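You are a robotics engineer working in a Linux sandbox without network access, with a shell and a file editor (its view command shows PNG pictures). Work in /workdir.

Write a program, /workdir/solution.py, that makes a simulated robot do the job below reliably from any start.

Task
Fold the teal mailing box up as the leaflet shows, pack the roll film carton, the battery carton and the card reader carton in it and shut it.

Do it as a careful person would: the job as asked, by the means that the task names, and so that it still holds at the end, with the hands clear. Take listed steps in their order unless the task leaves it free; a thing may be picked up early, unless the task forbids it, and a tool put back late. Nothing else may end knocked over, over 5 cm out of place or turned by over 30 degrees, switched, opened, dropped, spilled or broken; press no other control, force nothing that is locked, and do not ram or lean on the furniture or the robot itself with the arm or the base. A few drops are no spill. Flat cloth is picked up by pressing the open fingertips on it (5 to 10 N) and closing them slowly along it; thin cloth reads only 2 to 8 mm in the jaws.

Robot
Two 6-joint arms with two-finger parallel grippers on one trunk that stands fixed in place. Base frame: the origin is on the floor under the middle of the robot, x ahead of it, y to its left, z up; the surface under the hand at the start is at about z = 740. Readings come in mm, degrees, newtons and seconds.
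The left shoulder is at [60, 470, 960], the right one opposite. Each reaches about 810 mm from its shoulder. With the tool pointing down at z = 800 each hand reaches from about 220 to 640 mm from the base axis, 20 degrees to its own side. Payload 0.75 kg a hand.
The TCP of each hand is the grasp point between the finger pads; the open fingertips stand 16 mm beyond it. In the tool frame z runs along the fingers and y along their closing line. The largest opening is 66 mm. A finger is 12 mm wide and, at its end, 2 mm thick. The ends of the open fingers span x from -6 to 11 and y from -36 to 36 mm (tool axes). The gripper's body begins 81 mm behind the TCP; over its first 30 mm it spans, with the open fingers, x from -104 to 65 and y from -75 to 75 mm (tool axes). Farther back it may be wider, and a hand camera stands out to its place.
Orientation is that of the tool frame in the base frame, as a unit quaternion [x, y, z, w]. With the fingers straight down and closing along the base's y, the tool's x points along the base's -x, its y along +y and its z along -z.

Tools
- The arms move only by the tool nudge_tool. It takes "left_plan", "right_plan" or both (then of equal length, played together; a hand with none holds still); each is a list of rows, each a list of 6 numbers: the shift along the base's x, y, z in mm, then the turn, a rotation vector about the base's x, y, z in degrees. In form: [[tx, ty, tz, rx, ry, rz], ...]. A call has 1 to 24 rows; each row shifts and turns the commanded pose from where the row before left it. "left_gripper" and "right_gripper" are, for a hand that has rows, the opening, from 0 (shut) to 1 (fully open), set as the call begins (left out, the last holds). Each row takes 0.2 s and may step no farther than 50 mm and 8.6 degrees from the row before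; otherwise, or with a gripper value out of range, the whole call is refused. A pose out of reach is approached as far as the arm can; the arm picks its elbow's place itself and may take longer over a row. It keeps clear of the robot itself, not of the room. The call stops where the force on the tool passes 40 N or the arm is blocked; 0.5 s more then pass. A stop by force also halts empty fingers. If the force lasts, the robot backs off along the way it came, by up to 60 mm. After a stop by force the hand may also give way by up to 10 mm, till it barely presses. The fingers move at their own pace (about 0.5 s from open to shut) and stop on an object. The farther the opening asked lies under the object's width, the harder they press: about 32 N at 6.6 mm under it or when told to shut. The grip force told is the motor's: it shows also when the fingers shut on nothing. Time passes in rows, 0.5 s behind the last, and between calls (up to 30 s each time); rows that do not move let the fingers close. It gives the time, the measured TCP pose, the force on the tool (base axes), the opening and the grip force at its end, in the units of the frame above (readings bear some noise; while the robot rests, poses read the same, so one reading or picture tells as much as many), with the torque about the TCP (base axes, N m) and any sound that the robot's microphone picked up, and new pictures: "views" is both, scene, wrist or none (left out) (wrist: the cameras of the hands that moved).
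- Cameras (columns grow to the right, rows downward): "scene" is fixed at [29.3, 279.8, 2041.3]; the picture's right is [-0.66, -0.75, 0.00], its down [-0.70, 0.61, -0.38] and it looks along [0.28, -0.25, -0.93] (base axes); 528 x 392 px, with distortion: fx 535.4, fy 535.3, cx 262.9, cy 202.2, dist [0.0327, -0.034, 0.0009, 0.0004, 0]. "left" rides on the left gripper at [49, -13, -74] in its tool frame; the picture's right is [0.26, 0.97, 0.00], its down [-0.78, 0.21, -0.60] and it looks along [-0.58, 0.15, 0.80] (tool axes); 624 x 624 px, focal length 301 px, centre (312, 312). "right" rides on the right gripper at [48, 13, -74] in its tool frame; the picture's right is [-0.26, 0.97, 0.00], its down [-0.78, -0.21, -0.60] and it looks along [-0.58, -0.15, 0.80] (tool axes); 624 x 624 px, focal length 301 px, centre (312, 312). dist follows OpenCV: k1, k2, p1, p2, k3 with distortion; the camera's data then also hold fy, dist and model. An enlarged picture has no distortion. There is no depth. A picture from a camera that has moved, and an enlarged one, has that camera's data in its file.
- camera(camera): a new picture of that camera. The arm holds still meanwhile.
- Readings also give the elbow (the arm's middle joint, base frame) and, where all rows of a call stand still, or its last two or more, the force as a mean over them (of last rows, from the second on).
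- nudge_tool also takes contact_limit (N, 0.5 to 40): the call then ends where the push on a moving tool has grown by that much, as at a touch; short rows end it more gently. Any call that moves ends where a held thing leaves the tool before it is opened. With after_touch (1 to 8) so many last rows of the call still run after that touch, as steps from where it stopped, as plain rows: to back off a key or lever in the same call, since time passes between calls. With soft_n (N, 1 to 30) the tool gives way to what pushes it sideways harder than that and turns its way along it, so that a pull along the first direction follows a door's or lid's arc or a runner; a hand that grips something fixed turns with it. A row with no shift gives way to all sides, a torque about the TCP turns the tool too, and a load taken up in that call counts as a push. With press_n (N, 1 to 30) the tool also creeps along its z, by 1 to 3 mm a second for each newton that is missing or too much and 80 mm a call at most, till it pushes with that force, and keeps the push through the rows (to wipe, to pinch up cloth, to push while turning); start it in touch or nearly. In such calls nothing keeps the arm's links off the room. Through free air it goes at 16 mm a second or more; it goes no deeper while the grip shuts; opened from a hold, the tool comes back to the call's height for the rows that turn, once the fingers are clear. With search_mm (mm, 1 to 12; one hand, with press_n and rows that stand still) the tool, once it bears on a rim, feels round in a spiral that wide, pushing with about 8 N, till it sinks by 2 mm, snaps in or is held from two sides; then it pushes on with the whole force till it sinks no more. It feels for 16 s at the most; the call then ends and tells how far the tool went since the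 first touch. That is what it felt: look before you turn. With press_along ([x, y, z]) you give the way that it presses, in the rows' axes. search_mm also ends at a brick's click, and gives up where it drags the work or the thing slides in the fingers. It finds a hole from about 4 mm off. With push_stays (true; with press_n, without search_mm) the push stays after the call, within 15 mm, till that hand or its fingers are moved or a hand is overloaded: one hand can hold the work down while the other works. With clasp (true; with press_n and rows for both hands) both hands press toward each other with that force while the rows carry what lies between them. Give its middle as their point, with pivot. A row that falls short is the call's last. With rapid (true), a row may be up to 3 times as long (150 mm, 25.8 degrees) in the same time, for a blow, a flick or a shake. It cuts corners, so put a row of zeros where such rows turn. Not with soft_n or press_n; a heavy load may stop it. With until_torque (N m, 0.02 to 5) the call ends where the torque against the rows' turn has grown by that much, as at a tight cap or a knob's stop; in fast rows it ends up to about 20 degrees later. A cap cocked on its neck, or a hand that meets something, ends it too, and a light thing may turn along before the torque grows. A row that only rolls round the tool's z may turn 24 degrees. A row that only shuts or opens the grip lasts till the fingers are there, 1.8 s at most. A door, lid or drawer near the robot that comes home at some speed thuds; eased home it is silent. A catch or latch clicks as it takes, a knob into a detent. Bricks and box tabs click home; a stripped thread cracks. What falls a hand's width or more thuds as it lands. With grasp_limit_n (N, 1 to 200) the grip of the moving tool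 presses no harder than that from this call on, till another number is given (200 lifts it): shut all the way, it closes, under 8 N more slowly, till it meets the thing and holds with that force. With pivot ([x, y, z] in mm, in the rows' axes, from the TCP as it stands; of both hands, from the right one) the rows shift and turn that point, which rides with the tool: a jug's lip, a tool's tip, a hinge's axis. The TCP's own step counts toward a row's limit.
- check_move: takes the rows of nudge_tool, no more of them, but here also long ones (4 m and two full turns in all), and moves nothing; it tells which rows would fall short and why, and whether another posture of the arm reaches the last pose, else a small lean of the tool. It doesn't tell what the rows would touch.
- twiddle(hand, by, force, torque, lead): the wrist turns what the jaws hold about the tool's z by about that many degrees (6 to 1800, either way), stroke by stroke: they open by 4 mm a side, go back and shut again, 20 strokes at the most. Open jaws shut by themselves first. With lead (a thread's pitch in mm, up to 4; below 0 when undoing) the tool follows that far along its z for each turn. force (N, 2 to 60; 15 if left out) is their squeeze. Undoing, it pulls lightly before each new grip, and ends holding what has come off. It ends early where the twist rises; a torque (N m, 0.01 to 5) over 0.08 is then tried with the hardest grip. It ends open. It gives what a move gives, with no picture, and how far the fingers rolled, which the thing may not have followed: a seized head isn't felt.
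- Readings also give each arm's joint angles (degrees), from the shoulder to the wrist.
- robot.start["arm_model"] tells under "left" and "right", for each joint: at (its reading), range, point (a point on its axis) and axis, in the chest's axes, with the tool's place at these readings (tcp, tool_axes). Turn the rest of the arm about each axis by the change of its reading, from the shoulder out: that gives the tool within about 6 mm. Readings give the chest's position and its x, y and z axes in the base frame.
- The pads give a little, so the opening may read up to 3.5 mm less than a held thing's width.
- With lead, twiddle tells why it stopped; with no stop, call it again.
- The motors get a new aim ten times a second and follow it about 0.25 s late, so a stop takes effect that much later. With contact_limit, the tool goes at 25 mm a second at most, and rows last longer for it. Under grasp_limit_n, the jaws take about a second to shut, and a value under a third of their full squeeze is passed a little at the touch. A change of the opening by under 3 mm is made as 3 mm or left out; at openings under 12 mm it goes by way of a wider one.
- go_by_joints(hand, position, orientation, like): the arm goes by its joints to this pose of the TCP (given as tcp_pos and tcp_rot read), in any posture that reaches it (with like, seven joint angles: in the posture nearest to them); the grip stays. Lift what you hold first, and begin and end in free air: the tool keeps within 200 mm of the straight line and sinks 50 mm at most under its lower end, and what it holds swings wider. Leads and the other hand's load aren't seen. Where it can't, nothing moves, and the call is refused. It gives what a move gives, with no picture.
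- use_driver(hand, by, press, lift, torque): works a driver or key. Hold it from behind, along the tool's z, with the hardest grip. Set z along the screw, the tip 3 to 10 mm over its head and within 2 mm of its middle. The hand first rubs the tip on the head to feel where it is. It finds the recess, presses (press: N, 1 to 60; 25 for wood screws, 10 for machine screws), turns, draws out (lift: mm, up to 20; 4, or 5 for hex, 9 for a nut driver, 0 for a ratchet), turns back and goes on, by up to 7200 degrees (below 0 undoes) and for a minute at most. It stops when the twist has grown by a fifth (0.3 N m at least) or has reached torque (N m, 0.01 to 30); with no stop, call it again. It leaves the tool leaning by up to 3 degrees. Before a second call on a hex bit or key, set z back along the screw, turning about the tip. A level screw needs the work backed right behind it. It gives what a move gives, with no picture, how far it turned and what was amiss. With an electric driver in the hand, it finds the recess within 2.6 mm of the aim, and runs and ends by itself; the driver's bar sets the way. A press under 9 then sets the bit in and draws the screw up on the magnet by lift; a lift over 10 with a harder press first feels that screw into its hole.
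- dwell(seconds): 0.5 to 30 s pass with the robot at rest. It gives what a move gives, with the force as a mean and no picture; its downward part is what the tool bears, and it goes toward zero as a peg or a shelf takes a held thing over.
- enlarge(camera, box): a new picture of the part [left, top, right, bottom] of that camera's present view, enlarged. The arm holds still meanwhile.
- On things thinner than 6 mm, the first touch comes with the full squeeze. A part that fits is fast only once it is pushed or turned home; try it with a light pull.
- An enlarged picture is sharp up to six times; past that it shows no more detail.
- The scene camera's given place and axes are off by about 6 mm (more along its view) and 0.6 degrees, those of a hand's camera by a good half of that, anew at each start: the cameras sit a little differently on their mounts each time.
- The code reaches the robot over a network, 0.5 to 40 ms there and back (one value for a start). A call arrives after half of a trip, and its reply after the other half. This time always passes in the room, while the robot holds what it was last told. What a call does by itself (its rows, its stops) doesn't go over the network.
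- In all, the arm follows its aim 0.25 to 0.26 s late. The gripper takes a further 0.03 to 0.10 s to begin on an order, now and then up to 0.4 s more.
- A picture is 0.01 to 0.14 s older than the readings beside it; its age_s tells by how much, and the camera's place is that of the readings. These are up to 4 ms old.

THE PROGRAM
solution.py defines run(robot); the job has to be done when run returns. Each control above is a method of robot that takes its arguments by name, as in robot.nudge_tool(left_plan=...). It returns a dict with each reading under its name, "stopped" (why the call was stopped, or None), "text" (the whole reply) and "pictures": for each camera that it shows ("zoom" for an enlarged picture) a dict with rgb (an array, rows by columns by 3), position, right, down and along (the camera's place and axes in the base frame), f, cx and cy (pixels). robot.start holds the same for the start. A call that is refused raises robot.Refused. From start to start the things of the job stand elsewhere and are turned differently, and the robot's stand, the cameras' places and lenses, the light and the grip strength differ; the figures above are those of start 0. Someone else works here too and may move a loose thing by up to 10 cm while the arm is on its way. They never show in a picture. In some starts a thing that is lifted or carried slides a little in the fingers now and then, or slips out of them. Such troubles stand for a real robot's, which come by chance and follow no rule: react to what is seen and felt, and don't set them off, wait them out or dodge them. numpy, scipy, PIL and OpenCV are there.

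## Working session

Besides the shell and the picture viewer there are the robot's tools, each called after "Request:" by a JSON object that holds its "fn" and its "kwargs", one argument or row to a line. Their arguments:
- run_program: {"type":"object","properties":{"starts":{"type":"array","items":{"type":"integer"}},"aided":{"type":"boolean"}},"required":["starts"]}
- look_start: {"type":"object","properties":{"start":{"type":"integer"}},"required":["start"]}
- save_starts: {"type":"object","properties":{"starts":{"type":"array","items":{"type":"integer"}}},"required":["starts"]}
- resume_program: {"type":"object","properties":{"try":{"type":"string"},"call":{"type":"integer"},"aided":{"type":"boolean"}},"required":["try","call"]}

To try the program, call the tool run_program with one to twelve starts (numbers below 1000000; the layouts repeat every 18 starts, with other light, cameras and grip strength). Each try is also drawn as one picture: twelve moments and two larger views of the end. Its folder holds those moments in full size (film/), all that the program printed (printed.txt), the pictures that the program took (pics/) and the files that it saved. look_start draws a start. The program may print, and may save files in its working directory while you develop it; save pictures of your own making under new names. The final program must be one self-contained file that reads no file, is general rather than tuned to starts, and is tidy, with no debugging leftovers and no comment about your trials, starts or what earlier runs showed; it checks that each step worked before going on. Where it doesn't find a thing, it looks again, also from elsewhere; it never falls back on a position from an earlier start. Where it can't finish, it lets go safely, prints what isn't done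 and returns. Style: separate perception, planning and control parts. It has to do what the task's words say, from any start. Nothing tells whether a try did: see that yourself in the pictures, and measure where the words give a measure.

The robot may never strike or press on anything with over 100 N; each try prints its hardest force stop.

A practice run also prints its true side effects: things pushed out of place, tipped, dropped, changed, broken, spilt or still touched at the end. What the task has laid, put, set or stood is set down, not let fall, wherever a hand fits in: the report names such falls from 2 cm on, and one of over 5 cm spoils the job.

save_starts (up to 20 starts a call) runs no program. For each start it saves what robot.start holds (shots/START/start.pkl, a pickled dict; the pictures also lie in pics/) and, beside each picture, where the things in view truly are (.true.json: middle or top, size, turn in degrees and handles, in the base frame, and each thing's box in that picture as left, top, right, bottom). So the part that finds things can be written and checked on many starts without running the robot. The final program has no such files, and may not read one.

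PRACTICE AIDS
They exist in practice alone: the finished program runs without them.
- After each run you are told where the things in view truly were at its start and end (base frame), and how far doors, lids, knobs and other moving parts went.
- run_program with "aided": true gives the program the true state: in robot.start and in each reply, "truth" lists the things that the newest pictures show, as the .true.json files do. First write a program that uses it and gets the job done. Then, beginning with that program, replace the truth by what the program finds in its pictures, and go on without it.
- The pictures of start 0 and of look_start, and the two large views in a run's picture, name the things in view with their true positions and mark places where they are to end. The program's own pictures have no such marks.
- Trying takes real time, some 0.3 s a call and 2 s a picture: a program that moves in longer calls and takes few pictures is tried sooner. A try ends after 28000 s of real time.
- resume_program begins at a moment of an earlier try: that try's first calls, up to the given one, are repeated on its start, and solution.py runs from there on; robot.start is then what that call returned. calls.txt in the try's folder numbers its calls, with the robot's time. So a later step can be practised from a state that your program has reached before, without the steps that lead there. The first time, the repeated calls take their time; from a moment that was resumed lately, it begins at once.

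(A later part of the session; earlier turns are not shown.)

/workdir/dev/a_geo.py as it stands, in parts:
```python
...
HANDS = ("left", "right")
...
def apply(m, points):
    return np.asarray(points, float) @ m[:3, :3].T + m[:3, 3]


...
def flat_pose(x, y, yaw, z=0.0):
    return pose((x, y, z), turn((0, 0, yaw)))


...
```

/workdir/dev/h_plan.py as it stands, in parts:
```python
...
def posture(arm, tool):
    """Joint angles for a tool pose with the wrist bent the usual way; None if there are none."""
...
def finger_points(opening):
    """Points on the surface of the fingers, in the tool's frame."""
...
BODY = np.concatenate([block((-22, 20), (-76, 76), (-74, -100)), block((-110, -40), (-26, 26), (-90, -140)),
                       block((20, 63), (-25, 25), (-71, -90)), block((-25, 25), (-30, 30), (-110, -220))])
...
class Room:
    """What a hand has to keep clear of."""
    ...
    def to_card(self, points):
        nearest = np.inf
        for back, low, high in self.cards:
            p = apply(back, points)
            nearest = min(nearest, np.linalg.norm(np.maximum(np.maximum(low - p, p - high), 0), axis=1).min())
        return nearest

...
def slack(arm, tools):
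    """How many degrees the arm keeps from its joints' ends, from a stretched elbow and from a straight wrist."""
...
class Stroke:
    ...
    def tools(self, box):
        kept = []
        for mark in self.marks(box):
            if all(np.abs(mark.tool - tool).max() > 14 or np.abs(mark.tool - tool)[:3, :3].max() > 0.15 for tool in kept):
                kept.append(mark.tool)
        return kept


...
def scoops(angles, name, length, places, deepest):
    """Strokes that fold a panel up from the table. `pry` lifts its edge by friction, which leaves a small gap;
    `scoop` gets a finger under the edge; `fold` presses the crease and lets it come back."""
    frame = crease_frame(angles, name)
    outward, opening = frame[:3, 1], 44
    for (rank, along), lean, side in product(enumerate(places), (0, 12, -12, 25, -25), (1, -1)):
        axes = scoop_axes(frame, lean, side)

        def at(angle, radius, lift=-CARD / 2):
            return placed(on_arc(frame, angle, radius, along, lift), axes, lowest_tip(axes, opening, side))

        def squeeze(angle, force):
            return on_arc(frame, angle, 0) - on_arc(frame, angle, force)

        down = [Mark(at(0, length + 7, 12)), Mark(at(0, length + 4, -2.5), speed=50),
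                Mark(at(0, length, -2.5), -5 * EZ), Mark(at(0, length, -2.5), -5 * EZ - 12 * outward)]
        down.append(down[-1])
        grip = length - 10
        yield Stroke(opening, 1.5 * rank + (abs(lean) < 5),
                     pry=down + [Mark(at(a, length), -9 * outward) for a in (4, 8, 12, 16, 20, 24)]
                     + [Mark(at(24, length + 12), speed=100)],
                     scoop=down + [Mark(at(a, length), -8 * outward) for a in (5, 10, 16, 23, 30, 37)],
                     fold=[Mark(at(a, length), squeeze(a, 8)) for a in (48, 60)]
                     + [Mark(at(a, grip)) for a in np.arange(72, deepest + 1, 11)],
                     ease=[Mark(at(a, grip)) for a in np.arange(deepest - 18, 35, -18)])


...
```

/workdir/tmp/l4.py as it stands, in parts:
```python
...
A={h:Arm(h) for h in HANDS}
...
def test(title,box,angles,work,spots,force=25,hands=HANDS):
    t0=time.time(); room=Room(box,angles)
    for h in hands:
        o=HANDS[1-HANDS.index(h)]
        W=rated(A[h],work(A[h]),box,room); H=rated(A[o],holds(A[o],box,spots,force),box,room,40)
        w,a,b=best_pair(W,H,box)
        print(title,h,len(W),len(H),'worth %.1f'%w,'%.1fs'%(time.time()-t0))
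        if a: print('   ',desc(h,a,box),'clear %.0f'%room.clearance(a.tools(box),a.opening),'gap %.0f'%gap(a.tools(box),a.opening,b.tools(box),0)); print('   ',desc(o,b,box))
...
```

```bash
cd /workdir; cat dev/i_job.py dev/z_dev.py dev/x.py dev/off.py dev/viz.py tmp/l4.py
```

```text
class Job:
    def __init__(self, robot):
        self.rig = Rig(robot)
        self.arms = self.rig.arms
        self.scene = Picture(robot.start["pictures"]["scene"]).told_pose
        self.box = None
        self.angles = dict.fromkeys(CREASES, 0.0)

    def corners(self, margin=0.0):
        points = np.concatenate([apply(self.box @ m, np.c_[PANELS[name][3], np.zeros(len(PANELS[name][3]))])
                                 for name, m in panel_poses(self.angles).items()])
        return np.concatenate([points + margin * vec(x, y, 0) for x in (-1, 1) for y in (-1, 1)])

    def find_blank(self):
        whole = self.rig.picture("scene")
        self.box = search_box(whole, self.scene, self.angles, TABLE_Z, range(0, 360, 4))
        picture = self.rig.close_up(self.scene, self.corners(15))
        fit = Fit(picture, self.scene, self.box, {}, spread_of(camera=(6, 0.6), box=(5, 2))).run((24, 12, 6, 4))
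        show(fit, "blank")
        self.box = fit.state()[1]
        return fit

    def survey(self):
        for hand, arm in self.arms.items():
            self.rig.jump(hand, parked(arm))
        overview = self.find_blank()
        sightings = []
        for hand, arm in self.arms.items():
            errors = np.eye(4)
            for i, q in enumerate(survey_postures(arm, self.box)):
                self.rig.play({hand: arm.swing(q)}, rest=2, views="wrist")
                picture = Picture(self.rig.reply["pictures"][hand])
                guess = arm.model.camera(arm.readings)
                fit = Fit(picture, guess @ errors, self.box, {}, spread_of(camera=(8, 4))).run((40, 30, 16, 8, 4))
                show(fit, hand)
                if fit.share() > 0.7:
                    errors = inverse(guess) @ fit.state()[0]
                    sightings.append((hand, arm.readings, inverse(self.box) @ fit.state()[0], fit.spread()[:6, :6]))
            self.rig.play({hand: arm.swing(parked(arm))})
        models, box, misfit = calibrate(sightings, self.box)
        log('misfit', misfit, [m.errors for m in models.values()], box[:3, 3], yaw_of(box))
        for hand, arm in self.arms.items():
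            arm.model = models[hand]
        self.box = box
        guess = box @ inverse(overview.state()[1]) @ overview.state()[0]
        self.scene = Fit(overview.picture, guess, box, {}, spread_of(camera=(6, 0.6))).run((6, 4)).state()[0]

    def look(self, camera="scene", reaches=(20, 10, 5, 4), slack=(6, 3), **loose):
        if camera == "scene":
            picture, where, sure = self.rig.close_up(self.scene, self.corners(15)), self.scene, (0.1, 0.01)
        else:
            arm = self.arms[camera]
            picture, where, sure = self.rig.picture(camera), arm.model.camera(arm.readings), (0.5, 0.15)
        spread = spread_of(camera=sure, box=slack, lift=(0.3, 0.2), **{**dict.fromkeys(CREASES, 1.5), **loose})
        fit = Fit(picture, where, self.box, self.angles, spread).run(reaches)
        _, box, self.angles = fit.state()
        self.box = flat_pose(*box[:2, 3], yaw_of(box), self.box[2, 3])
        show(fit, camera)
        return fit


import pickle,time,base64,os
np.set_printoptions(precision=1,suppress=True,linewidth=220)
LOG=open('log.txt','w'); CALLS=[]; RIG=[None]
def log(*a): print(*a,file=LOG,flush=True)
def truth(): return {t['name'].replace('teal mailing box','').strip():t for t in RIG[0].reply.get('truth',[])}
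SHORT={'left side':'sideL','right side':'sideR','left front ear':'earFL','right front ear':'earFR','left back ear':'earBL','right back ear':'earBR','front wall':'front','wall top':'top','inner wall':'inner','back wall':'back','lid':'lid','lid flap':'flap','left lid wing':'wingL','right lid wing':'wingR'}
def tstr():
    T=truth()
    return ('TRUE '+str(T['']['centre'])+str(T['']['yaw'])+'/'+str(T['']['tilt'])+' '+' '.join(f"{SHORT[n]}={t['now']:.0f}" for n,t in T.items() if n in SHORT and abs(t['now'])>1.5)) if '' in T else ''
def ncall(): return len(CALLS)+BASE[0]
BASE=[0]
def show(fit,name):
    _,b,a=fit.state()
    log(f'#{ncall()} fit {name} share {fit.share():.2f} n {fit.matched.sum()} box',b[:3,3],round(yaw_of(b),1),' '.join(f'{k}={v:.0f}' for k,v in a.items() if abs(v)>2),tstr())
    os.makedirs('fits',exist_ok=True); cv2.imwrite(f'fits/{ncall():03d}_{name}.jpg',draw_fit(fit))
    pickle.dump((fit.start,fit.prior,CALLS[-1][2].get('pictures')),open(f'fits/{ncall():03d}_{name}.pkl','wb'))
_call=Rig.call
def call(self,name,**kw):
    r=_call(self,name,**kw); RIG[0]=self
    CALLS.append((name,kw,{k:(v if k!='pictures' else {c:{a:(b if a!='rgb' else cv2.imencode('.png',b)[1]) for a,b in p.items()} for c,p in v.items()}) for k,v in r.items()},{h:(a.sent,a.wanted,a.heading) for h,a in self.arms.items()}))
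    known=('t:','left_','right_','chest','left joints','right joints')
    if name in('nudge_tool','go_by_joints','dwell'):
        for l in r['text'].split('\n'):
            if not l.startswith(known): log(f'#{ncall()} !!',l[:200])
    return r
Rig.call=call
def tip(job,h,pt=(3,0,16),tag=''):
    a=job.arms[h]; p=apply(inverse(job.box)@a.tool,pt); w=apply(inverse(job.box)@a.aimed_tool,pt)
    log(f'#{ncall()} {tag} {h} tip',p,'err',p-w,'F',a.force@job.box[:3,:3],'o',a.opening,tstr())
def checkpoint(job,name):
    r=job.rig.robot; rep=job.rig.reply; job.rig.robot=None; job.rig.reply=None
    st={k:v for k,v in job.__dict__.items() if k!='rig'}
    st['arms']={h:{**{k:v for k,v in a.__dict__.items() if k not in('model','told')},'errors':a.model.errors} for h,a in job.arms.items()}
    scene=dict(r.start['pictures']['scene']) if not SCENE else SCENE[0]; scene=dict(scene); scene['rgb']=np.zeros(scene['rgb'].shape[:2]+(0,),'u1')
    pickle.dump((ncall(),st,scene),open(f'ck_{name}.pkl','wb')); job.rig.robot=r; job.rig.reply=rep
    log('CHECKPOINT',name,ncall())
SCENE=[]
def restore(robot,blob):
    n,st,scene=pickle.loads(base64.b64decode(blob)); BASE[0]=n; SCENE.append(scene)
    job=Job.__new__(Job); job.rig=Rig.__new__(Rig); job.rig.robot=robot; job.rig.arms={h:Arm(h) for h in HANDS}; job.rig.reply=robot.start
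    robot.start.setdefault('pictures',{})['scene']=scene
    arms=st.pop('arms'); job.__dict__.update(st); job.arms=job.rig.arms
    for h,a in arms.items():
        job.arms[h].model=ArmModel(h,a.pop('errors')); job.arms[h].__dict__.update(a)
    RIG[0]=job.rig
    return job
def run(robot):
    t=time.time()
    try: main(restore(robot,BLOB) if 'BLOB' in globals() else Job(robot))
    except Trouble as e: log('TROUBLE',e); print('TROUBLE',e)
    finally: pickle.dump(CALLS,open('log.pkl','wb')); log('real s',round(time.time()-t))
def go(job,h,points,axes,pt=(3,0,16),speed=120,rest=1,**kw):
    a=job.arms[h]
    job.rig.play({h:a.line([job.box@placed(p,axes,pt) for p in points],speed)},rest=rest,**kw)
def hover(job,h,p,axes,pt=(3,0,16),opening=0):
    a=job.arms[h]; q=posture(a,job.box@placed(p,axes,pt))
    if q is None: raise Trouble('no posture %s %s'%(h,p))
    job.rig.play({h:a.swing(q)},{h:opening},rest=1)
def low_point(axes,opening=0):
    P=finger_points(opening); z=(P@axes.T)[:,2]; return P[z<z.min()+0.3].mean(0)
def press(job,h,xy,axes,f=8):
    rp=low_point(axes)
    hover(job,h,(*xy,70),axes,rp); go(job,h,[(*xy,12)],axes,rp,rest=0); go(job,h,[(*xy,2)],axes,rp,speed=40,rest=0)
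    job.arms[h].push=vec(0,0,-f); job.rig.play({h:None},rest=1); tip(job,h,rp,tag='press')
def up(job,h,dz=60):
    a=job.arms[h]; a.push=np.zeros(3); job.rig.play({h:a.line([pose((0,0,dz))@a.aimed_tool],100)})
def drag(job,goal,n=6):
    paths={}
    for h,a in job.arms.items():
        paths[h]=[]; q=a.aim
        for i in range(n):
            q=a.kin.solve(blend(job.box,goal,(i+1)/n)@inverse(job.box)@a.aimed_tool,q); paths[h].append(q)
    job.rig.play(paths,rest=1); job.box=goal
def relax(job,h):
    a=job.arms[h]; t=a.aimed_tool.copy(); t[:2,3]=a.tool[:2,3]; job.rig.play({h:a.line([t])},rest=1)
def now(name): return [t for n,t in truth().items() if SHORT.get(n)==name][0]['now']
def lift_test(job,L,pt,name,along,force,opening=0,R=53.3,h='left',angles=(3,6,10,15,22,30,45,60)):
    F=crease_frame(job.angles,name); a=job.arms[h]
    hover(job,h,on_arc(F,0,R+5,along,60),L,pt,opening); go(job,h,[on_arc(F,0,R+4,along,8)],L,pt,rest=0)
    go(job,h,[on_arc(F,0,R+3,along,-2.5)],L,pt,speed=30); tip(job,h,pt,tag='down')
    go(job,h,[on_arc(F,0,R,along,-2)],L,pt,speed=30,rest=0)
    for a0 in (0,)+angles:
        a.push=job.box[:3,:3]@(on_arc(F,a0,0)-on_arc(F,a0,force))
        go(job,h,[on_arc(F,a0,R,along,-1.5)],L,pt,speed=30); tip(job,h,pt,tag=a0)
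        if a0>=10 and now(name)<a0/4: break
    job.rig.call('camera',camera=h)
    a.push=np.zeros(3)
    return F
import glob,time,pickle,sys
exec(''.join(open(f).read() for f in sorted(glob.glob('/workdir/dev/[a-y]_*.py'))+['/workdir/dev/viz.py']))
def rundir(run): return sorted(glob.glob('/workdir/runs/'+('' if run=='last' else run)+'*'))[-1]
def loadlog(run): return pickle.load(open(rundir(run)+'/log.pkl','rb'))
def pic(p):
    p=dict(p); p['rgb']=cv2.imdecode(p['rgb'],1); return Picture(p)
def meas(r,h): return pose(r[h+'_tcp_pos'],Rotation.from_quat(r[h+'_tcp_rot']).as_matrix())
def joints(r,h):
    a=Arm(h); a.update(r); return a.readings
def draw_fit(fit,scale=1):
    m=cv2.resize(fit.picture.rgb[:,:,::-1],None,fx=scale,fy=scale).copy()
    if hasattr(fit,'pixels'):
      for p,ok,sh,e in zip(fit.pixels,fit.matched,fit.shown,fit.ends):
        cv2.circle(m,tuple(int(round(x*16)) for x in (p+.5)*scale-.5),20,((0,255,0) if e else (0,255,255)) if ok else ((0,0,255) if sh else (255,0,0)),-1,cv2.LINE_AA,4)
    return m
def tile(I,cols,S,fn='/workdir/tmp/t.png'):
    I=[cv2.resize(m,(S,int(m.shape[0]*S/m.shape[1])),interpolation=cv2.INTER_AREA) for m in I]
    rows=[]
    for i in range(0,len(I),cols):
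        H=max(m.shape[0] for m in I[i:i+cols]); c=np.zeros((H,S*cols,3),np.uint8)
        for j,m in enumerate(I[i:i+cols]): c[:m.shape[0],j*S:(j+1)*S]=m
        rows.append(c)
    cv2.imwrite(fn,np.vstack(rows))
def load_pic(path):
    import json
    c=json.load(open(path[:-4]+'.json')); c['rgb']=cv2.imread(path)[:,:,::-1]; return c
np.set_printoptions(precision=1,suppress=True,linewidth=220)
exec(open('dev/off.py').read())
A={h:Arm(h) for h in HANDS}
def desc(h,s,box):
    t=s.tools(box); z=t[0][:3,2]; return f"{h} tip {apply(inverse(box)@t[0],(3,0,16)).round()} z {z.round(2)} x {t[0][:3,0].round(1)} q {posture(A[h],t[0]).round()} slack {slack(A[h],t):.0f}"
def test(title,box,angles,work,spots,force=25,hands=HANDS):
    t0=time.time(); room=Room(box,angles)
    for h in hands:
        o=HANDS[1-HANDS.index(h)]
        W=rated(A[h],work(A[h]),box,room); H=rated(A[o],holds(A[o],box,spots,force),box,room,40)
        w,a,b=best_pair(W,H,box)
        print(title,h,len(W),len(H),'worth %.1f'%w,'%.1fs'%(time.time()-t0))
        if a: print('   ',desc(h,a,box),'clear %.0f'%room.clearance(a.tools(box),a.opening),'gap %.0f'%gap(a.tools(box),a.opening,b.tools(box),0)); print('   ',desc(o,b,box))
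if __name__=='__main__':
    test('sideR',flat_pose(315,175,0,740),{},lambda a:scoops({},'sideR',53.3,(0,-25,25,-45,45),150),[(0,-45),(0,45)])
    an=dict(sideR=68)
    test('sideL',flat_pose(385,175,0,740),an,lambda a:scoops(an,'sideL',53.3,(0,-25,25,-45,45),150),[(0,-45),(0,45)])
    an=dict(sideR=68,sideL=68); box=flat_pose(370,175,0,740)
    for e in ('earFL','earFR','earBL','earBR'):
        test(e,box,an,lambda a:ear_pushes(a,box,an,e),[(0,-45),(0,45),(0,-100),(0,100),(0,-150),(0,160)],hands=('left',))
        print(next(ear_pushes(A['left'],box,an,e)).marks(np.eye(4))[1].tool[:3,3])
```

View /workdir/start0/pics/000_scene.png

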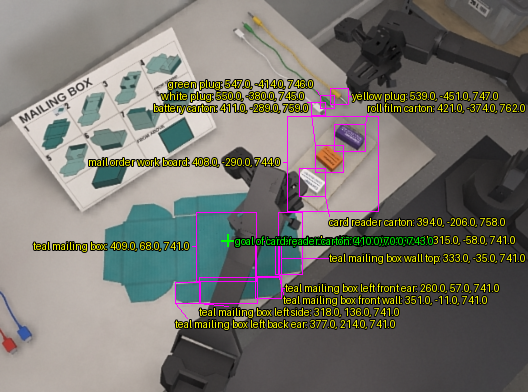

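View /workdir/runs/012_start5/film.png

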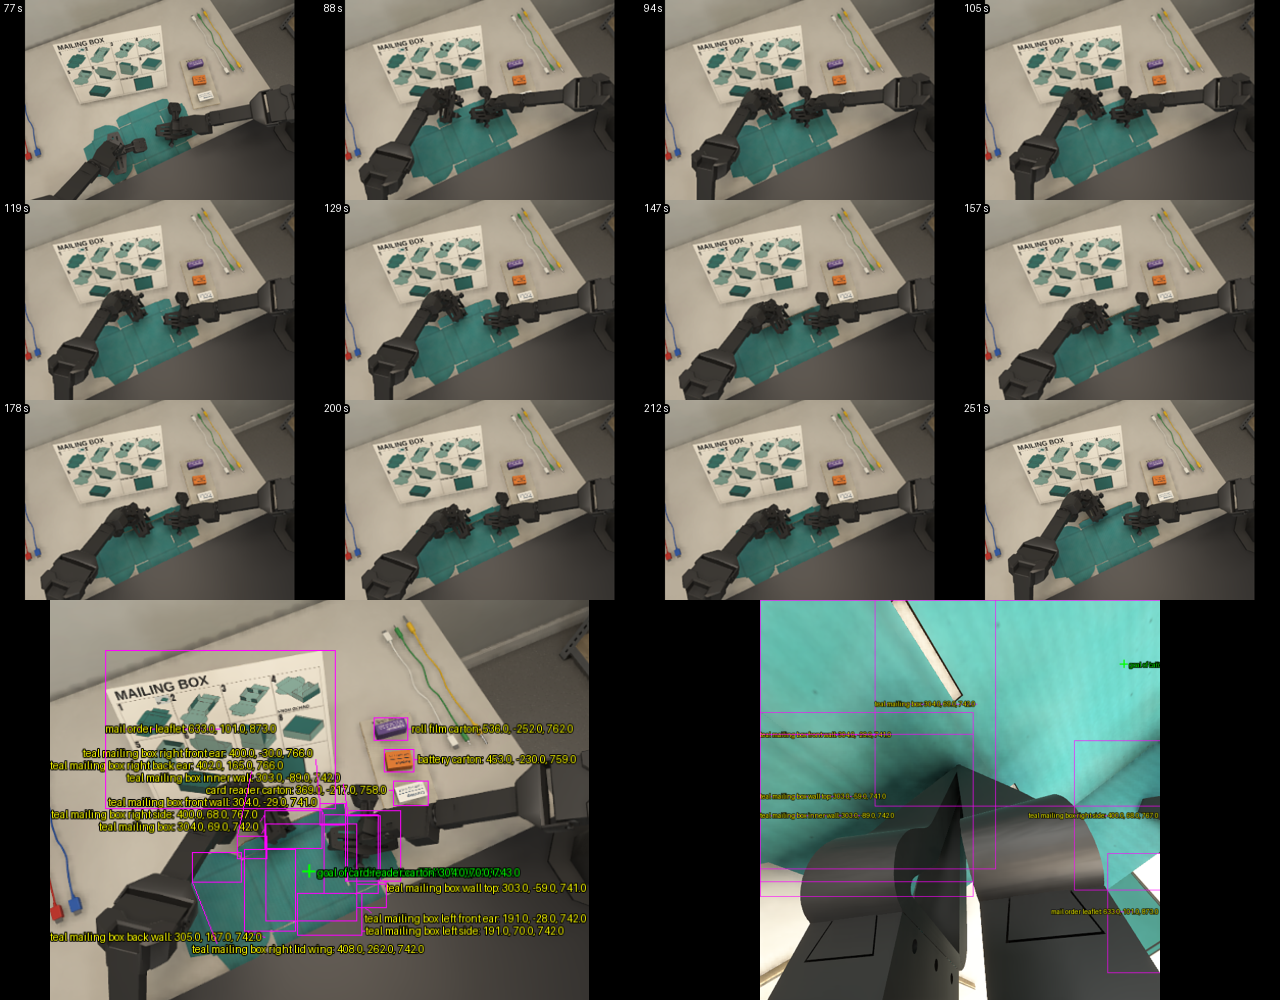

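```bash
cd /workdir; cat dev/e4.py dev/e5.py; cat tile.py; cat runs/011_start5/log.txt | cut -c1-200 | head -50
```

```text
def go(job,h,points,axes,pt=(3,0,16),speed=120,rest=1,**kw):
    a=job.arms[h]
    job.rig.play({h:a.line([job.box@placed(p,axes,pt) for p in points],speed)},rest=rest,**kw)
def hover(job,h,p,axes,pt=(3,0,16),opening=0):
    a=job.arms[h]; q=posture(a,job.box@placed(p,axes,pt))
    if q is None: raise Trouble('no posture %s %s'%(h,p))
    job.rig.play({h:a.swing(q)},{h:opening},rest=1)
def low_point(axes,opening=0):
    P=finger_points(opening); z=(P@axes.T)[:,2]; return P[z<z.min()+0.3].mean(0)
def main(job):
    a=job.arms['left']
    for name,ax,z in (('D405 to robot',leaning(0,0,180),750),('cube to robot',leaning(0,0,0),750),('rail',leaning(0,0,90),750),('rail',leaning(0,0,90),790),('rail',leaning(0,0,90),830),('D405 to robot',leaning(0,0,180),770),('cube to robot',leaning(0,0,0),770)):
      for y in (100,250):
        A=a.told.forward(a.sent); B=placed((330,y,z),ax); 
        r=job.rig.robot.check_move(left_plan=[np.r_[B[:3,3]-A[:3,3],rotvec(B@inverse(A))].tolist(),[-250,0,0,0,0,0]]); BASE[0]+=1
        log(name,z,y,r['text'][:300].replace('\n',' | '))
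    R=leaning(70,18,90); rp=low_point(R)
    hover(job,'right',(-40,-45,70),R,rp); go(job,'right',[(-40,-45,10)],R,rp); tip(job,'right',rp)
    go(job,'right',[(-40,-45,2)],R,rp,speed=40); tip(job,'right',rp)
    for f in (4,8):
        job.arms['right'].push=vec(0,0,-f); job.rig.play({'right':None},rest=1); tip(job,'right',rp,tag=f)
    L=turn(EX*-20)@leaning(0,8,0); pt=vec(8.5,low_point(L)[1],16)
    hover(job,'left',(145,20,80),L,pt); go(job,'left',[(145,20,10)],L,pt); tip(job,'left',pt)
    go(job,'left',[(143,20,0)],L,pt,speed=30); tip(job,'left',pt)
    go(job,'left',[(135,20,0)],L,pt,speed=20,views='both'); tip(job,'left',pt)
    F=crease_frame(job.angles,'sideR')
    for a0 in (5,10,20,30,45,60):
        go(job,'left',[on_arc(F,a0,48,-20,-1.5)],L,pt,speed=30); tip(job,'left',pt,tag=a0)
    job.angles['sideR']=60; job.look(sideR=20)
    for target in (90,120,150):
        go(job,'left',[on_arc(F,a,42,-20,-1.5) for a in range(70,target+1,10)],L,pt,speed=50); tip(job,'left',pt,tag=target)
        job.angles['sideR']=target; job.look(sideR=20)
        go(job,'left',[on_arc(F,a,42,-20,-1.5) for a in range(target-10,39,-10)],L,pt,speed=80); tip(job,'left',pt,tag='back')
        job.rig.call('dwell',seconds=3); tip(job,'left',pt,tag='3s')
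        job.angles['sideR']=target-40; job.look(sideR=20)
    job.rig.call('dwell',seconds=30); tip(job,'left',pt,tag='30s')
def main(job):
    L=turn(EY*12)@leaning(-90,25,180); s=np.sign(L[0,1]); pt=vec(low_point(L,40)[0],20*s,16)
    F=crease_frame(job.angles,'sideR'); a=job.arms['left']; B=job.box[:3,:3]
    def arc(a0,a1,r=44,**kw): go(job,'left',[on_arc(F,x,r,5,-1.5) for x in np.linspace(a0,a1,int(abs(a1-a0)/10)+2)[1:]],L,pt,speed=80,**kw)
    arc(80,25); tip(job,'left',pt,tag='rel')
    up(job,'right'); press(job,'right',(0,-90),leaning(70,20,90),25)
    for target,hold in ((100,0),(100,5),(120,0),(120,0),(140,0),(140,10),(160,0),(175,0)):
        arc(25,target); tip(job,'left',pt,tag=target); top=now('sideR')
        if hold: job.rig.call('dwell',seconds=hold); top=now('sideR')
        arc(target,25); r0=now('sideR'); job.rig.call('dwell',seconds=4); log('RESULT',top,hold,r0,now('sideR'))
    job.rig.call('dwell',seconds=30); log(now('sideR'))
    job.angles['sideR']=now('sideR'); job.look(sideR=10)
import sys,cv2,numpy as np,glob,os
# usage: tile.py run cols size names...
run=sorted(glob.glob('/workdir/runs/*'))[-1] if sys.argv[1]=='last' else glob.glob('/workdir/runs/'+sys.argv[1]+'*')[0]
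cols=int(sys.argv[2]); S=int(sys.argv[3]); F=[]
for n in sys.argv[4:]:
    F+=sorted(glob.glob(run+'/'+(n if '/' in n or n.endswith('g') else 'pics/'+n+'*.png')))
I=[cv2.imread(f) for f in F]
I=[cv2.resize(m,(S,int(m.shape[0]*S/m.shape[1])),interpolation=cv2.INTER_AREA) for m in I]
rows=[]
for i in range(0,len(I),cols):
    H=max(m.shape[0] for m in I[i:i+cols]); c=np.zeros((H,S*cols,3),np.uint8)
    for j,m in enumerate(I[i:i+cols]):
        c[:m.shape[0],j*S:(j+1)*S]=m; cv2.putText(c,os.path.basename(F[i+j])[:-4],(j*S+4,16),0,0.5,(0,255,255),1,cv2.LINE_AA)
    rows.append(c)
cv2.imwrite('/workdir/tmp/t.png',np.vstack(rows)); print(run,len(F))
#36 press right tip [ 44.6 -36.2   3.7] err [-0.4 -1.2  1.7] F [ 2.5  4.1 23.7] o 0.0 TRUE [310.0, 75.0, 741.0]-1.0/0 
#37 fit scene share 0.94 n 317 box [313.6  79.  739.5] -0.5  TRUE [310.0, 75.0, 741.0]-1.0/0 
CHECKPOINT held 37
[[ 0.1 -1.  -0.2]
 [-0.9 -0.  -0.4]
 [ 0.4  0.2 -0.9]]
#41 down left tip [144.3  -5.    0.7] err [ 1.5 -0.   1.7] F [1.3 1.2 6.3] o 39.6 TRUE [310.0, 75.0, 741.0]-1.0/0 
#43 in left tip [140.3  -4.4   1.6] err [0.5 0.6 2.6] F [18.7 -6.1  9.2] o 42.0 TRUE [310.0, 75.0, 741.0]-1.0/0 
#44 5 left tip [138.   -4.    3.1] err [-1.8  1.  -1.6] F [ 5.1 -0.8 -6.6] o 41.2 TRUE [310.0, 74.0, 741.0]-1.0/0 sideR=2
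#45 10 left tip [137.2  -3.9   9.1] err [-2.1  1.1 -0.1] F [17.7 -8.6 -6.4] o 41.8 TRUE [309.0, 74.0, 741.0]-1.0/0 sideR=8
#46 15 left tip [135.9  -3.6  12.4] err [-2.5  1.4 -1.5] F [13.  -5.5 -7.4] o 42.0 TRUE [309.0, 74.0, 741.0]-1.0/0 sideR=12
#47 22 left tip [126.5  -7.2  18.3] err [-10.   -2.2  -1.8] F [ 8.8 -7.1 -5.1] o 40.0 TRUE [309.0, 74.0, 741.0]-1.0/0 sideR=2
angle 2.4
#48 fit scene share 0.88 n 266 box [312.5  78.  739.5] -0.2  TRUE [309.0, 74.0, 741.0]-1.0/0 sideR=2
#50 down left tip [144.2  -4.4   1.3] err [1.4 0.6 2.3] F [-1.   2.6  6.3] o 39.6 TRUE [309.0, 74.0, 741.0]-1.0/0 sideR=2
#52 in left tip [139.9  -3.4   1.3] err [0.1 1.6 2.3] F [16.3 -5.4  8.8] o 42.0 TRUE [309.0, 74.0, 741.0]-1.0/0 sideR=2
#53 5 left tip [138.6  -3.2   3.9] err [-1.1  1.8 -0.7] F [11.6 -4.5 -6.4] o 40.8 TRUE [309.0, 74.0, 741.0]-1.0/0 sideR=5
#54 10 left tip [136.9  -3.5  10.4] err [-2.3  1.5  1.1] F [15.9 -7.9 -6.6] o 41.6 TRUE [309.0, 74.0, 741.0]-1.0/0 sideR=12
#55 15 left tip [135.9  -3.   13.2] err [-2.5  2.  -0.7] F [14.9 -8.1 -7.4] o 41.6 TRUE [308.0, 74.0, 741.0]-1.0/0 sideR=15
#56 22 left tip [134.3  -2.8  18.4] err [-2.1  2.2 -1.7] F [17.9 -7.8 -6.9] o 41.6 TRUE [308.0, 74.0, 741.0]-1.0/0 sideR=21
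#57 30 left tip [131.4  -3.   25.4] err [-2.   2.  -1.4] F [16.2 -8.3 -5.7] o 41.6 TRUE [308.0, 74.0, 741.0]-1.0/0 sideR=30
#58 45 left tip [123.6  -3.   36.3] err [-1.7  2.  -1.8] F [14.  -6.5 -5.7] o 41.2 TRUE [308.0, 74.0, 741.0]0.0/0 sideR=44
#59 60 left tip [110.3  -3.2  46.8] err [-4.1  1.8 -0.1] F [14.  -6.2 -1.9] o 40.8 TRUE [308.0, 74.0, 741.0]-1.0/0 sideR=63
angle 62.9
#60 fit scene share 0.81 n 252 box [311.5  77.4 739.5] -0.1 sideR=63 TRUE [308.0, 74.0, 741.0]-1.0/0 sideR=63
#61 80 left tip [103.1  -3.   47.5] err [7.9 2.  4.9] F [12.2 -6.5 -1.4] o 40.8 TRUE [308.0, 74.0, 741.0]-1.0/0 sideR=72
CHECKPOINT up 61
#62 back left tip [128.8  -5.3  14.6] err [ 2.3 -0.3  0.1] F [-6.4  4.8  2.3] o 40.0 TRUE [308.0, 74.0, 741.0]-1.0/0 sideR=34
#63 3s left tip [129.1  -5.5  14.2] err [ 2.6 -0.5 -0.2] F [-4.3  4.1  2.3] o 40.0 TRUE [308.0, 73.0, 741.0]-1.0/0 sideR=34
real s 80
```

```bash
cd /workdir; cat > tmp/l5.py <<'E'
exec(open('tmp/l4.py').read().split("if __name__")[0])
def terms(room,tools,opening):
    fingers, body = (np.concatenate([apply(tool, part) for tool in tools]) for part in (finger_points(opening), BODY))
    x, y, z = np.concatenate([fingers, body]).T; height=z-room.table
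    return np.array([np.maximum(x - room.PLATE[0], z - room.PLATE[2]).min(),np.maximum(room.FAR + room.FAR_SLOPE * height - x, room.RIGHT - y).min(),body[:,2].min()-room.table,room.to_card(body)-4])
for name,box,an in (('sideR',flat_pose(315,175,0,740),{}),('sideL',flat_pose(385,175,0,740),dict(sideR=68))):
    room=Room(box,an)
    for s in scoops(an,name,53.3,(0,),150):
        t=s.tools(box); print(name,t[0][:3,2].round(2),t[0][:3,0].round(2),[round(slack(A[h],t)) for h in HANDS],terms(room,t,s.opening),posture(A['left'],t[0]))
E
python3 tmp/l5.py
```

```text
sideR [-0.2  0.  -1. ] [0. 1. 0.] [19, -99] [119.6  -0.5  77.   80.2] [ 35.3  46.5  74.3   6.8  68.3 -57.7]
sideR [-0.2  0.  -1. ] [ 0. -1.  0.] [20, -99] [119.6  -0.5  77.   80.2] [ 34.7  45.9  75.6   6.7  67.7 121.6]
sideR [-0.2  0.2 -1. ] [0.  1.  0.2] [14, -99] [118.4  -2.3  71.   74.7] [ 38.8  51.4  65.3  -2.6  79.2 -51.5]
sideR [-0.2  0.2 -1. ] [-0.  -1.  -0.2] [15, -99] [118.8  -1.8  70.8  67.1] [ 38.2  50.5  66.9  -2.8  78.6 128. ]
sideR [-0.2 -0.2 -1. ] [-0.   1.  -0.2] [23, -99] [118.8  -1.8  70.8  67.1] [ 31.6  43.   82.   18.6  59.3 -67.5]
sideR [-0.2 -0.2 -1. ] [ 0.  -1.   0.2] [23, -99] [118.4  -2.3  71.   74.7] [ 30.9  42.6  83.2  18.7  58.8 111.7]
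sideR [-0.2  0.4 -0.9] [0.1 0.9 0.4] [6, -99] [116.4  -5.5  47.7  46.2] [ 42.6  59.5  52.1 -11.2  93.3 -48. ]
sideR [-0.2  0.4 -0.9] [-0.1 -0.9 -0.4] [8, -99] [117.1  -4.4  53.2  49.5] [ 42.1  58.3  54.  -11.4  92.5 131.7]
sideR [-0.2 -0.4 -0.9] [-0.1  0.9 -0.4] [25, -99] [117.1  -4.4  53.2  49.5] [ 26.8  40.7  89.9  34.9  52.6 -83.1]
sideR [-0.2 -0.4 -0.9] [ 0.1 -0.9  0.4] [25, -99] [116.4  -5.5  47.7  45.8] [26.2 40.6 90.8 35.2 52.3 95.8]
sideL [ 0.2  0.  -1. ] [ 0. -1.  0.] [3, -99] [-10.  144.8  77.   80.2] [ 61.5  21.2 124.7 -19.5  30.2 168. ]
sideL [ 0.2  0.  -1. ] [0. 1. 0.] [19, -99] [-10.  144.8  77.   80.2] [ 62.   21.9 123.4 -19.2  30.9 -11.8]
sideL [ 0.2 -0.2 -1. ] [-0.  -1.   0.2] [1, -99] [-10.5 144.8  71.   74.7] [ 57.7  18.2 132.2 -11.3  13.8 157.1]
sideL [ 0.2 -0.2 -1. ] [ 0.   1.  -0.2] [2, -99] [-10.3 144.8  70.8  67.1] [ 58.4  18.6 131.1 -11.4  14.7 -22.2]
sideL [ 0.2  0.2 -1. ] [ 0.  -1.  -0.2] [-99, -99] [-10.3 144.8  70.8  67.1] None
sideL [ 0.2  0.2 -1. ] [-0.   1.   0.2] [35, -99] [-10.5 144.8  71.   74.7] [ 64.7  26.8 115.1 -20.8  46.5  -8.6]
sideL [ 0.2 -0.4 -0.9] [-0.1 -0.9  0.4] [-21, -99] [-10.1 144.8  47.7  45.8] [ 51.7  17.7 139.9 117.9   8.2  22.8]
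sideL [ 0.2 -0.4 -0.9] [ 0.1  0.9 -0.4] [-18, -99] [-10.1 144.8  53.2  49.5] [  52.6   17.5  139.1  112.6    7.4 -151. ]
sideL [ 0.2  0.4 -0.9] [ 0.1 -0.9 -0.4] [-99, -99] [-10.1 144.8  53.2  49.5] None
sideL [ 0.2  0.4 -0.9] [-0.1  0.9  0.4] [30, -99] [-10.1 144.8  47.7  46.2] [ 67.1  34.2 104.1 -21.3  63.2  -7.2]
```

```bash
cd /workdir; ls shots | tr '\n' ' '; ls shots/0 shots/0/pics; python3 - <<'E'
import json,glob
for s in range(18):
    T=json.load(open(f'/workdir/shots/{s}/pics/000_scene.true.json'))
    T=T if isinstance(T,list) else T.get('things',T)
    for t in T:
        if 'leaflet' in t['name'] or 'board' in t['name'] or t['name']=='teal mailing box': print(s,t['name'][-8:],t.get('centre'),t.get('size'),t.get('yaw'),t.get('tilt'),end=' | ')
    print()
E
```

```text
0 1 10 11 12 13 14 15 16 17 2 3 4 5 6 7 8 9 shots/0:
pics
start.pkl

shots/0/pics:
000_left.json
000_left.png
000_left.true.json
000_right.json
000_right.png
000_right.true.json
000_scene.json
000_scene.png
000_scene.true.json
0 ling box [409.0, 68.0, 741.0] [173.0, 143.0, 3.0] -37.0 0 | 0 rk board [408.0, -290.0, 744.0] [130.0, 260.0, 8.0] 8.0 0 | 
1 ling box [360.0, 111.0, 741.0] [173.0, 143.0, 3.0] -12.0 0 | 
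2 ling box [366.0, 97.0, 741.0] [173.0, 143.0, 3.0] -34.0 0 | 2 rk board [493.0, -216.0, 744.0] [130.0, 260.0, 8.0] -100.0 0 | 
3 ling box [429.0, -24.0, 741.0] [173.0, 143.0, 3.0] 10.0 0 | 3 rk board [459.0, -291.0, 744.0] [130.0, 260.0, 8.0] 84.0 0 | 
4 ling box [487.0, 131.0, 741.0] [173.0, 143.0, 3.0] 26.0 0 | 
5 ling box [352.0, 77.0, 741.0] [173.0, 143.0, 3.0] -2.0 0 | 5  leaflet [633.0, 101.0, 873.0] [420.0, 193.0, 265.0] -103.0 0 | 
6 ling box [329.0, 103.0, 741.0] [173.0, 143.0, 3.0] -32.0 0 | 6 rk board [453.0, -212.0, 744.0] [130.0, 260.0, 8.0] 81.0 0 | 
7 ling box [304.0, 108.0, 741.0] [173.0, 143.0, 3.0] -18.0 0 | 7 rk board [417.0, -248.0, 744.0] [130.0, 260.0, 8.0] -104.0 0 | 
8 ling box [382.0, 172.0, 741.0] [173.0, 143.0, 3.0] -18.0 0 | 8 rk board [425.0, -135.0, 744.0] [130.0, 260.0, 8.0] 77.0 0 | 
9 ling box [394.0, 89.0, 741.0] [173.0, 143.0, 3.0] -24.0 0 | 9 rk board [378.0, -265.0, 744.0] [130.0, 260.0, 8.0] 85.0 0 | 
10 ling box [398.0, 139.0, 741.0] [173.0, 143.0, 3.0] 28.0 0 | 10 rk board [470.0, -188.0, 744.0] [130.0, 260.0, 8.0] -69.0 0 | 
11 ling box [389.0, 128.0, 741.0] [173.0, 143.0, 3.0] 2.0 0 | 11 rk board [496.0, -153.0, 744.0] [130.0, 260.0, 8.0] 108.0 0 | 
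12 ling box [437.0, 149.0, 741.0] [173.0, 143.0, 3.0] -8.0 0 | 12 rk board [417.0, -226.0, 744.0] [130.0, 260.0, 8.0] 0.0 0 | 
13 ling box [341.0, 126.0, 741.0] [173.0, 143.0, 3.0] -11.0 0 | 13 rk board [417.0, -158.0, 744.0] [130.0, 260.0, 8.0] 89.0 0 | 
14 ling box [398.0, 127.0, 741.0] [173.0, 143.0, 3.0] 25.0 0 | 14 rk board [458.0, -160.0, 744.0] [130.0, 260.0, 8.0] 99.0 0 | 
15 ling box [346.0, 163.0, 741.0] [173.0, 143.0, 3.0] -180.0 0 | 15 rk board [413.0, -211.0, 744.0] [130.0, 260.0, 8.0] -83.0 0 | 
16 ling box [400.0, 106.0, 741.0] [173.0, 143.0, 3.0] -1.0 0 | 16 rk board [464.0, -164.0, 744.0] [130.0, 260.0, 8.0] 88.0 0 | 
17 ling box [329.0, 125.0, 741.0] [173.0, 143.0, 3.0] 13.0 0 | 17 rk board [397.0, -196.0, 744.0] [130.0, 260.0, 8.0] -88.0 0 | 
```

View /workdir/tmp/scenes0.png

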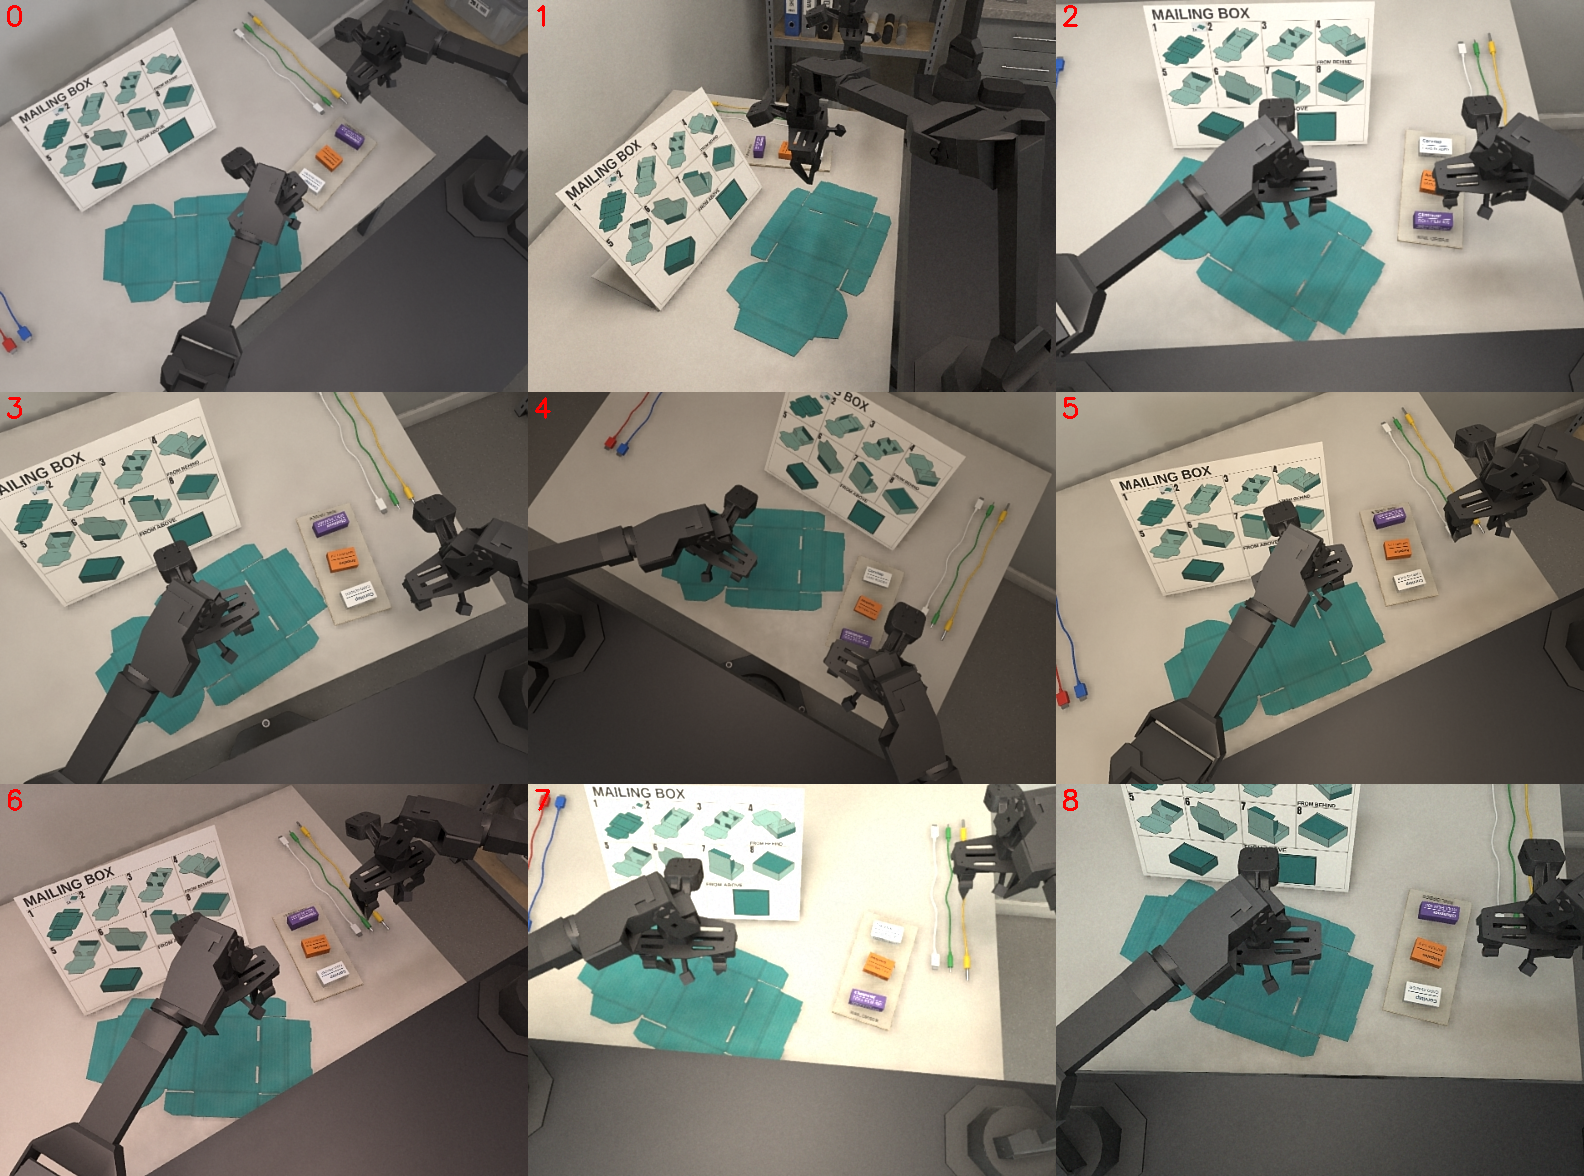

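```bash
cd /workdir; sed -i 's/outward, opening = frame\[:3, 1\], 44/outward, opening = frame[:3, 1], 56/' dev/h_plan.py
cat > tmp/l6.py <<'E'
exec(open('tmp/l4.py').read().split("if __name__")[0])
for x,yaw in ((305,0),(315,0),(310,7)):
    test(f'sideR {x} {yaw}',flat_pose(x,175,yaw,740),{},lambda a:scoops({},'sideR',53.3,(0,-25,25,-45,45),150),[(0,-45),(0,45),(-30,-45),(30,-45)],hands=('left',))
an=dict(sideR=68)
for x,yaw in ((386,7),(395,7),(400,0)):
    test(f'sideL {x} {yaw}',flat_pose(x,175,yaw,740),an,lambda a:scoops(an,'sideL',53.3,(0,-25,25,-45,45),150),[(0,-45),(0,45),(-30,-45),(30,-45)],hands=('left',))
E
python3 tmp/l6.py
```

```text
sideR 305 0 left 12 40 worth 9.6 0.5s
    left tip [120.  -5.  20.] z [-0.2 -0.2 -1. ] x [-0.   1.  -0.2] q [ 33.  41.  86.  19.  57. -67.] slack 25 clear 15 gap 32
    right tip [ -0. -41.  18.] z [-0.   0.7 -0.7] x [-0.   0.7  0.7] q [ 61.  54.  73.  58.  26. 100.] slack 13
sideR 315 0 left 12 40 worth 2.9 0.5s
    left tip [120.  -5.  20.] z [-0.2 -0.2 -1. ] x [-0.   1.  -0.2] q [ 32.  42.  84.  19.  59. -67.] slack 24 clear 5 gap 22
    right tip [ -0. -41.  18.] z [-0.   0.6 -0.8] x [-0.   0.8  0.6] q [ 61.  56.  64.  34.  33. 125.] slack 11
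sideR 310 7 left 12 40 worth 10.3 0.4s
    left tip [120.  -5.  21.] z [-0.1 -0.4 -0.9] x [-0.2  0.9 -0.4] q [ 26.  37.  98.  38.  47. -81.] slack 29 clear 14 gap 43
    right tip [  0. -45.  15.] z [-0.   0.7 -0.7] x [-1. -0. -0.] q [60. 55. 71. 57. 26. 11.] slack 12
sideL 386 7 left 5 40 worth -inf 0.9s
sideL 395 7 left 12 40 worth 0.1 0.5s
    left tip [-120.   -5.   20.] z [ 0.2 -0.2 -1. ] x [-0.1  1.  -0.2] q [ 58.  21. 126. -15.  18. -12.] slack 6 clear 2 gap 18
    right tip [  1. -41.  18.] z [ 0.1  0.6 -0.8] x [0.1 0.8 0.6] q [ 55.  65.  45.  27.  41. 134.] slack 2
sideL 400 0 left 12 40 worth 2.0 0.3s
    left tip [-119.   -0.   19.] z [ 0.2  0.  -1. ] x [0. 1. 0.] q [ 59.  23. 121. -18.  32. -16.] slack 19 clear 8 gap 17
    right tip [  0. -41.  18.] z [ 0.1  0.7 -0.7] x [0.1 0.7 0.7] q [ 54.  62.  56.  45.  31. 116.] slack 5
```

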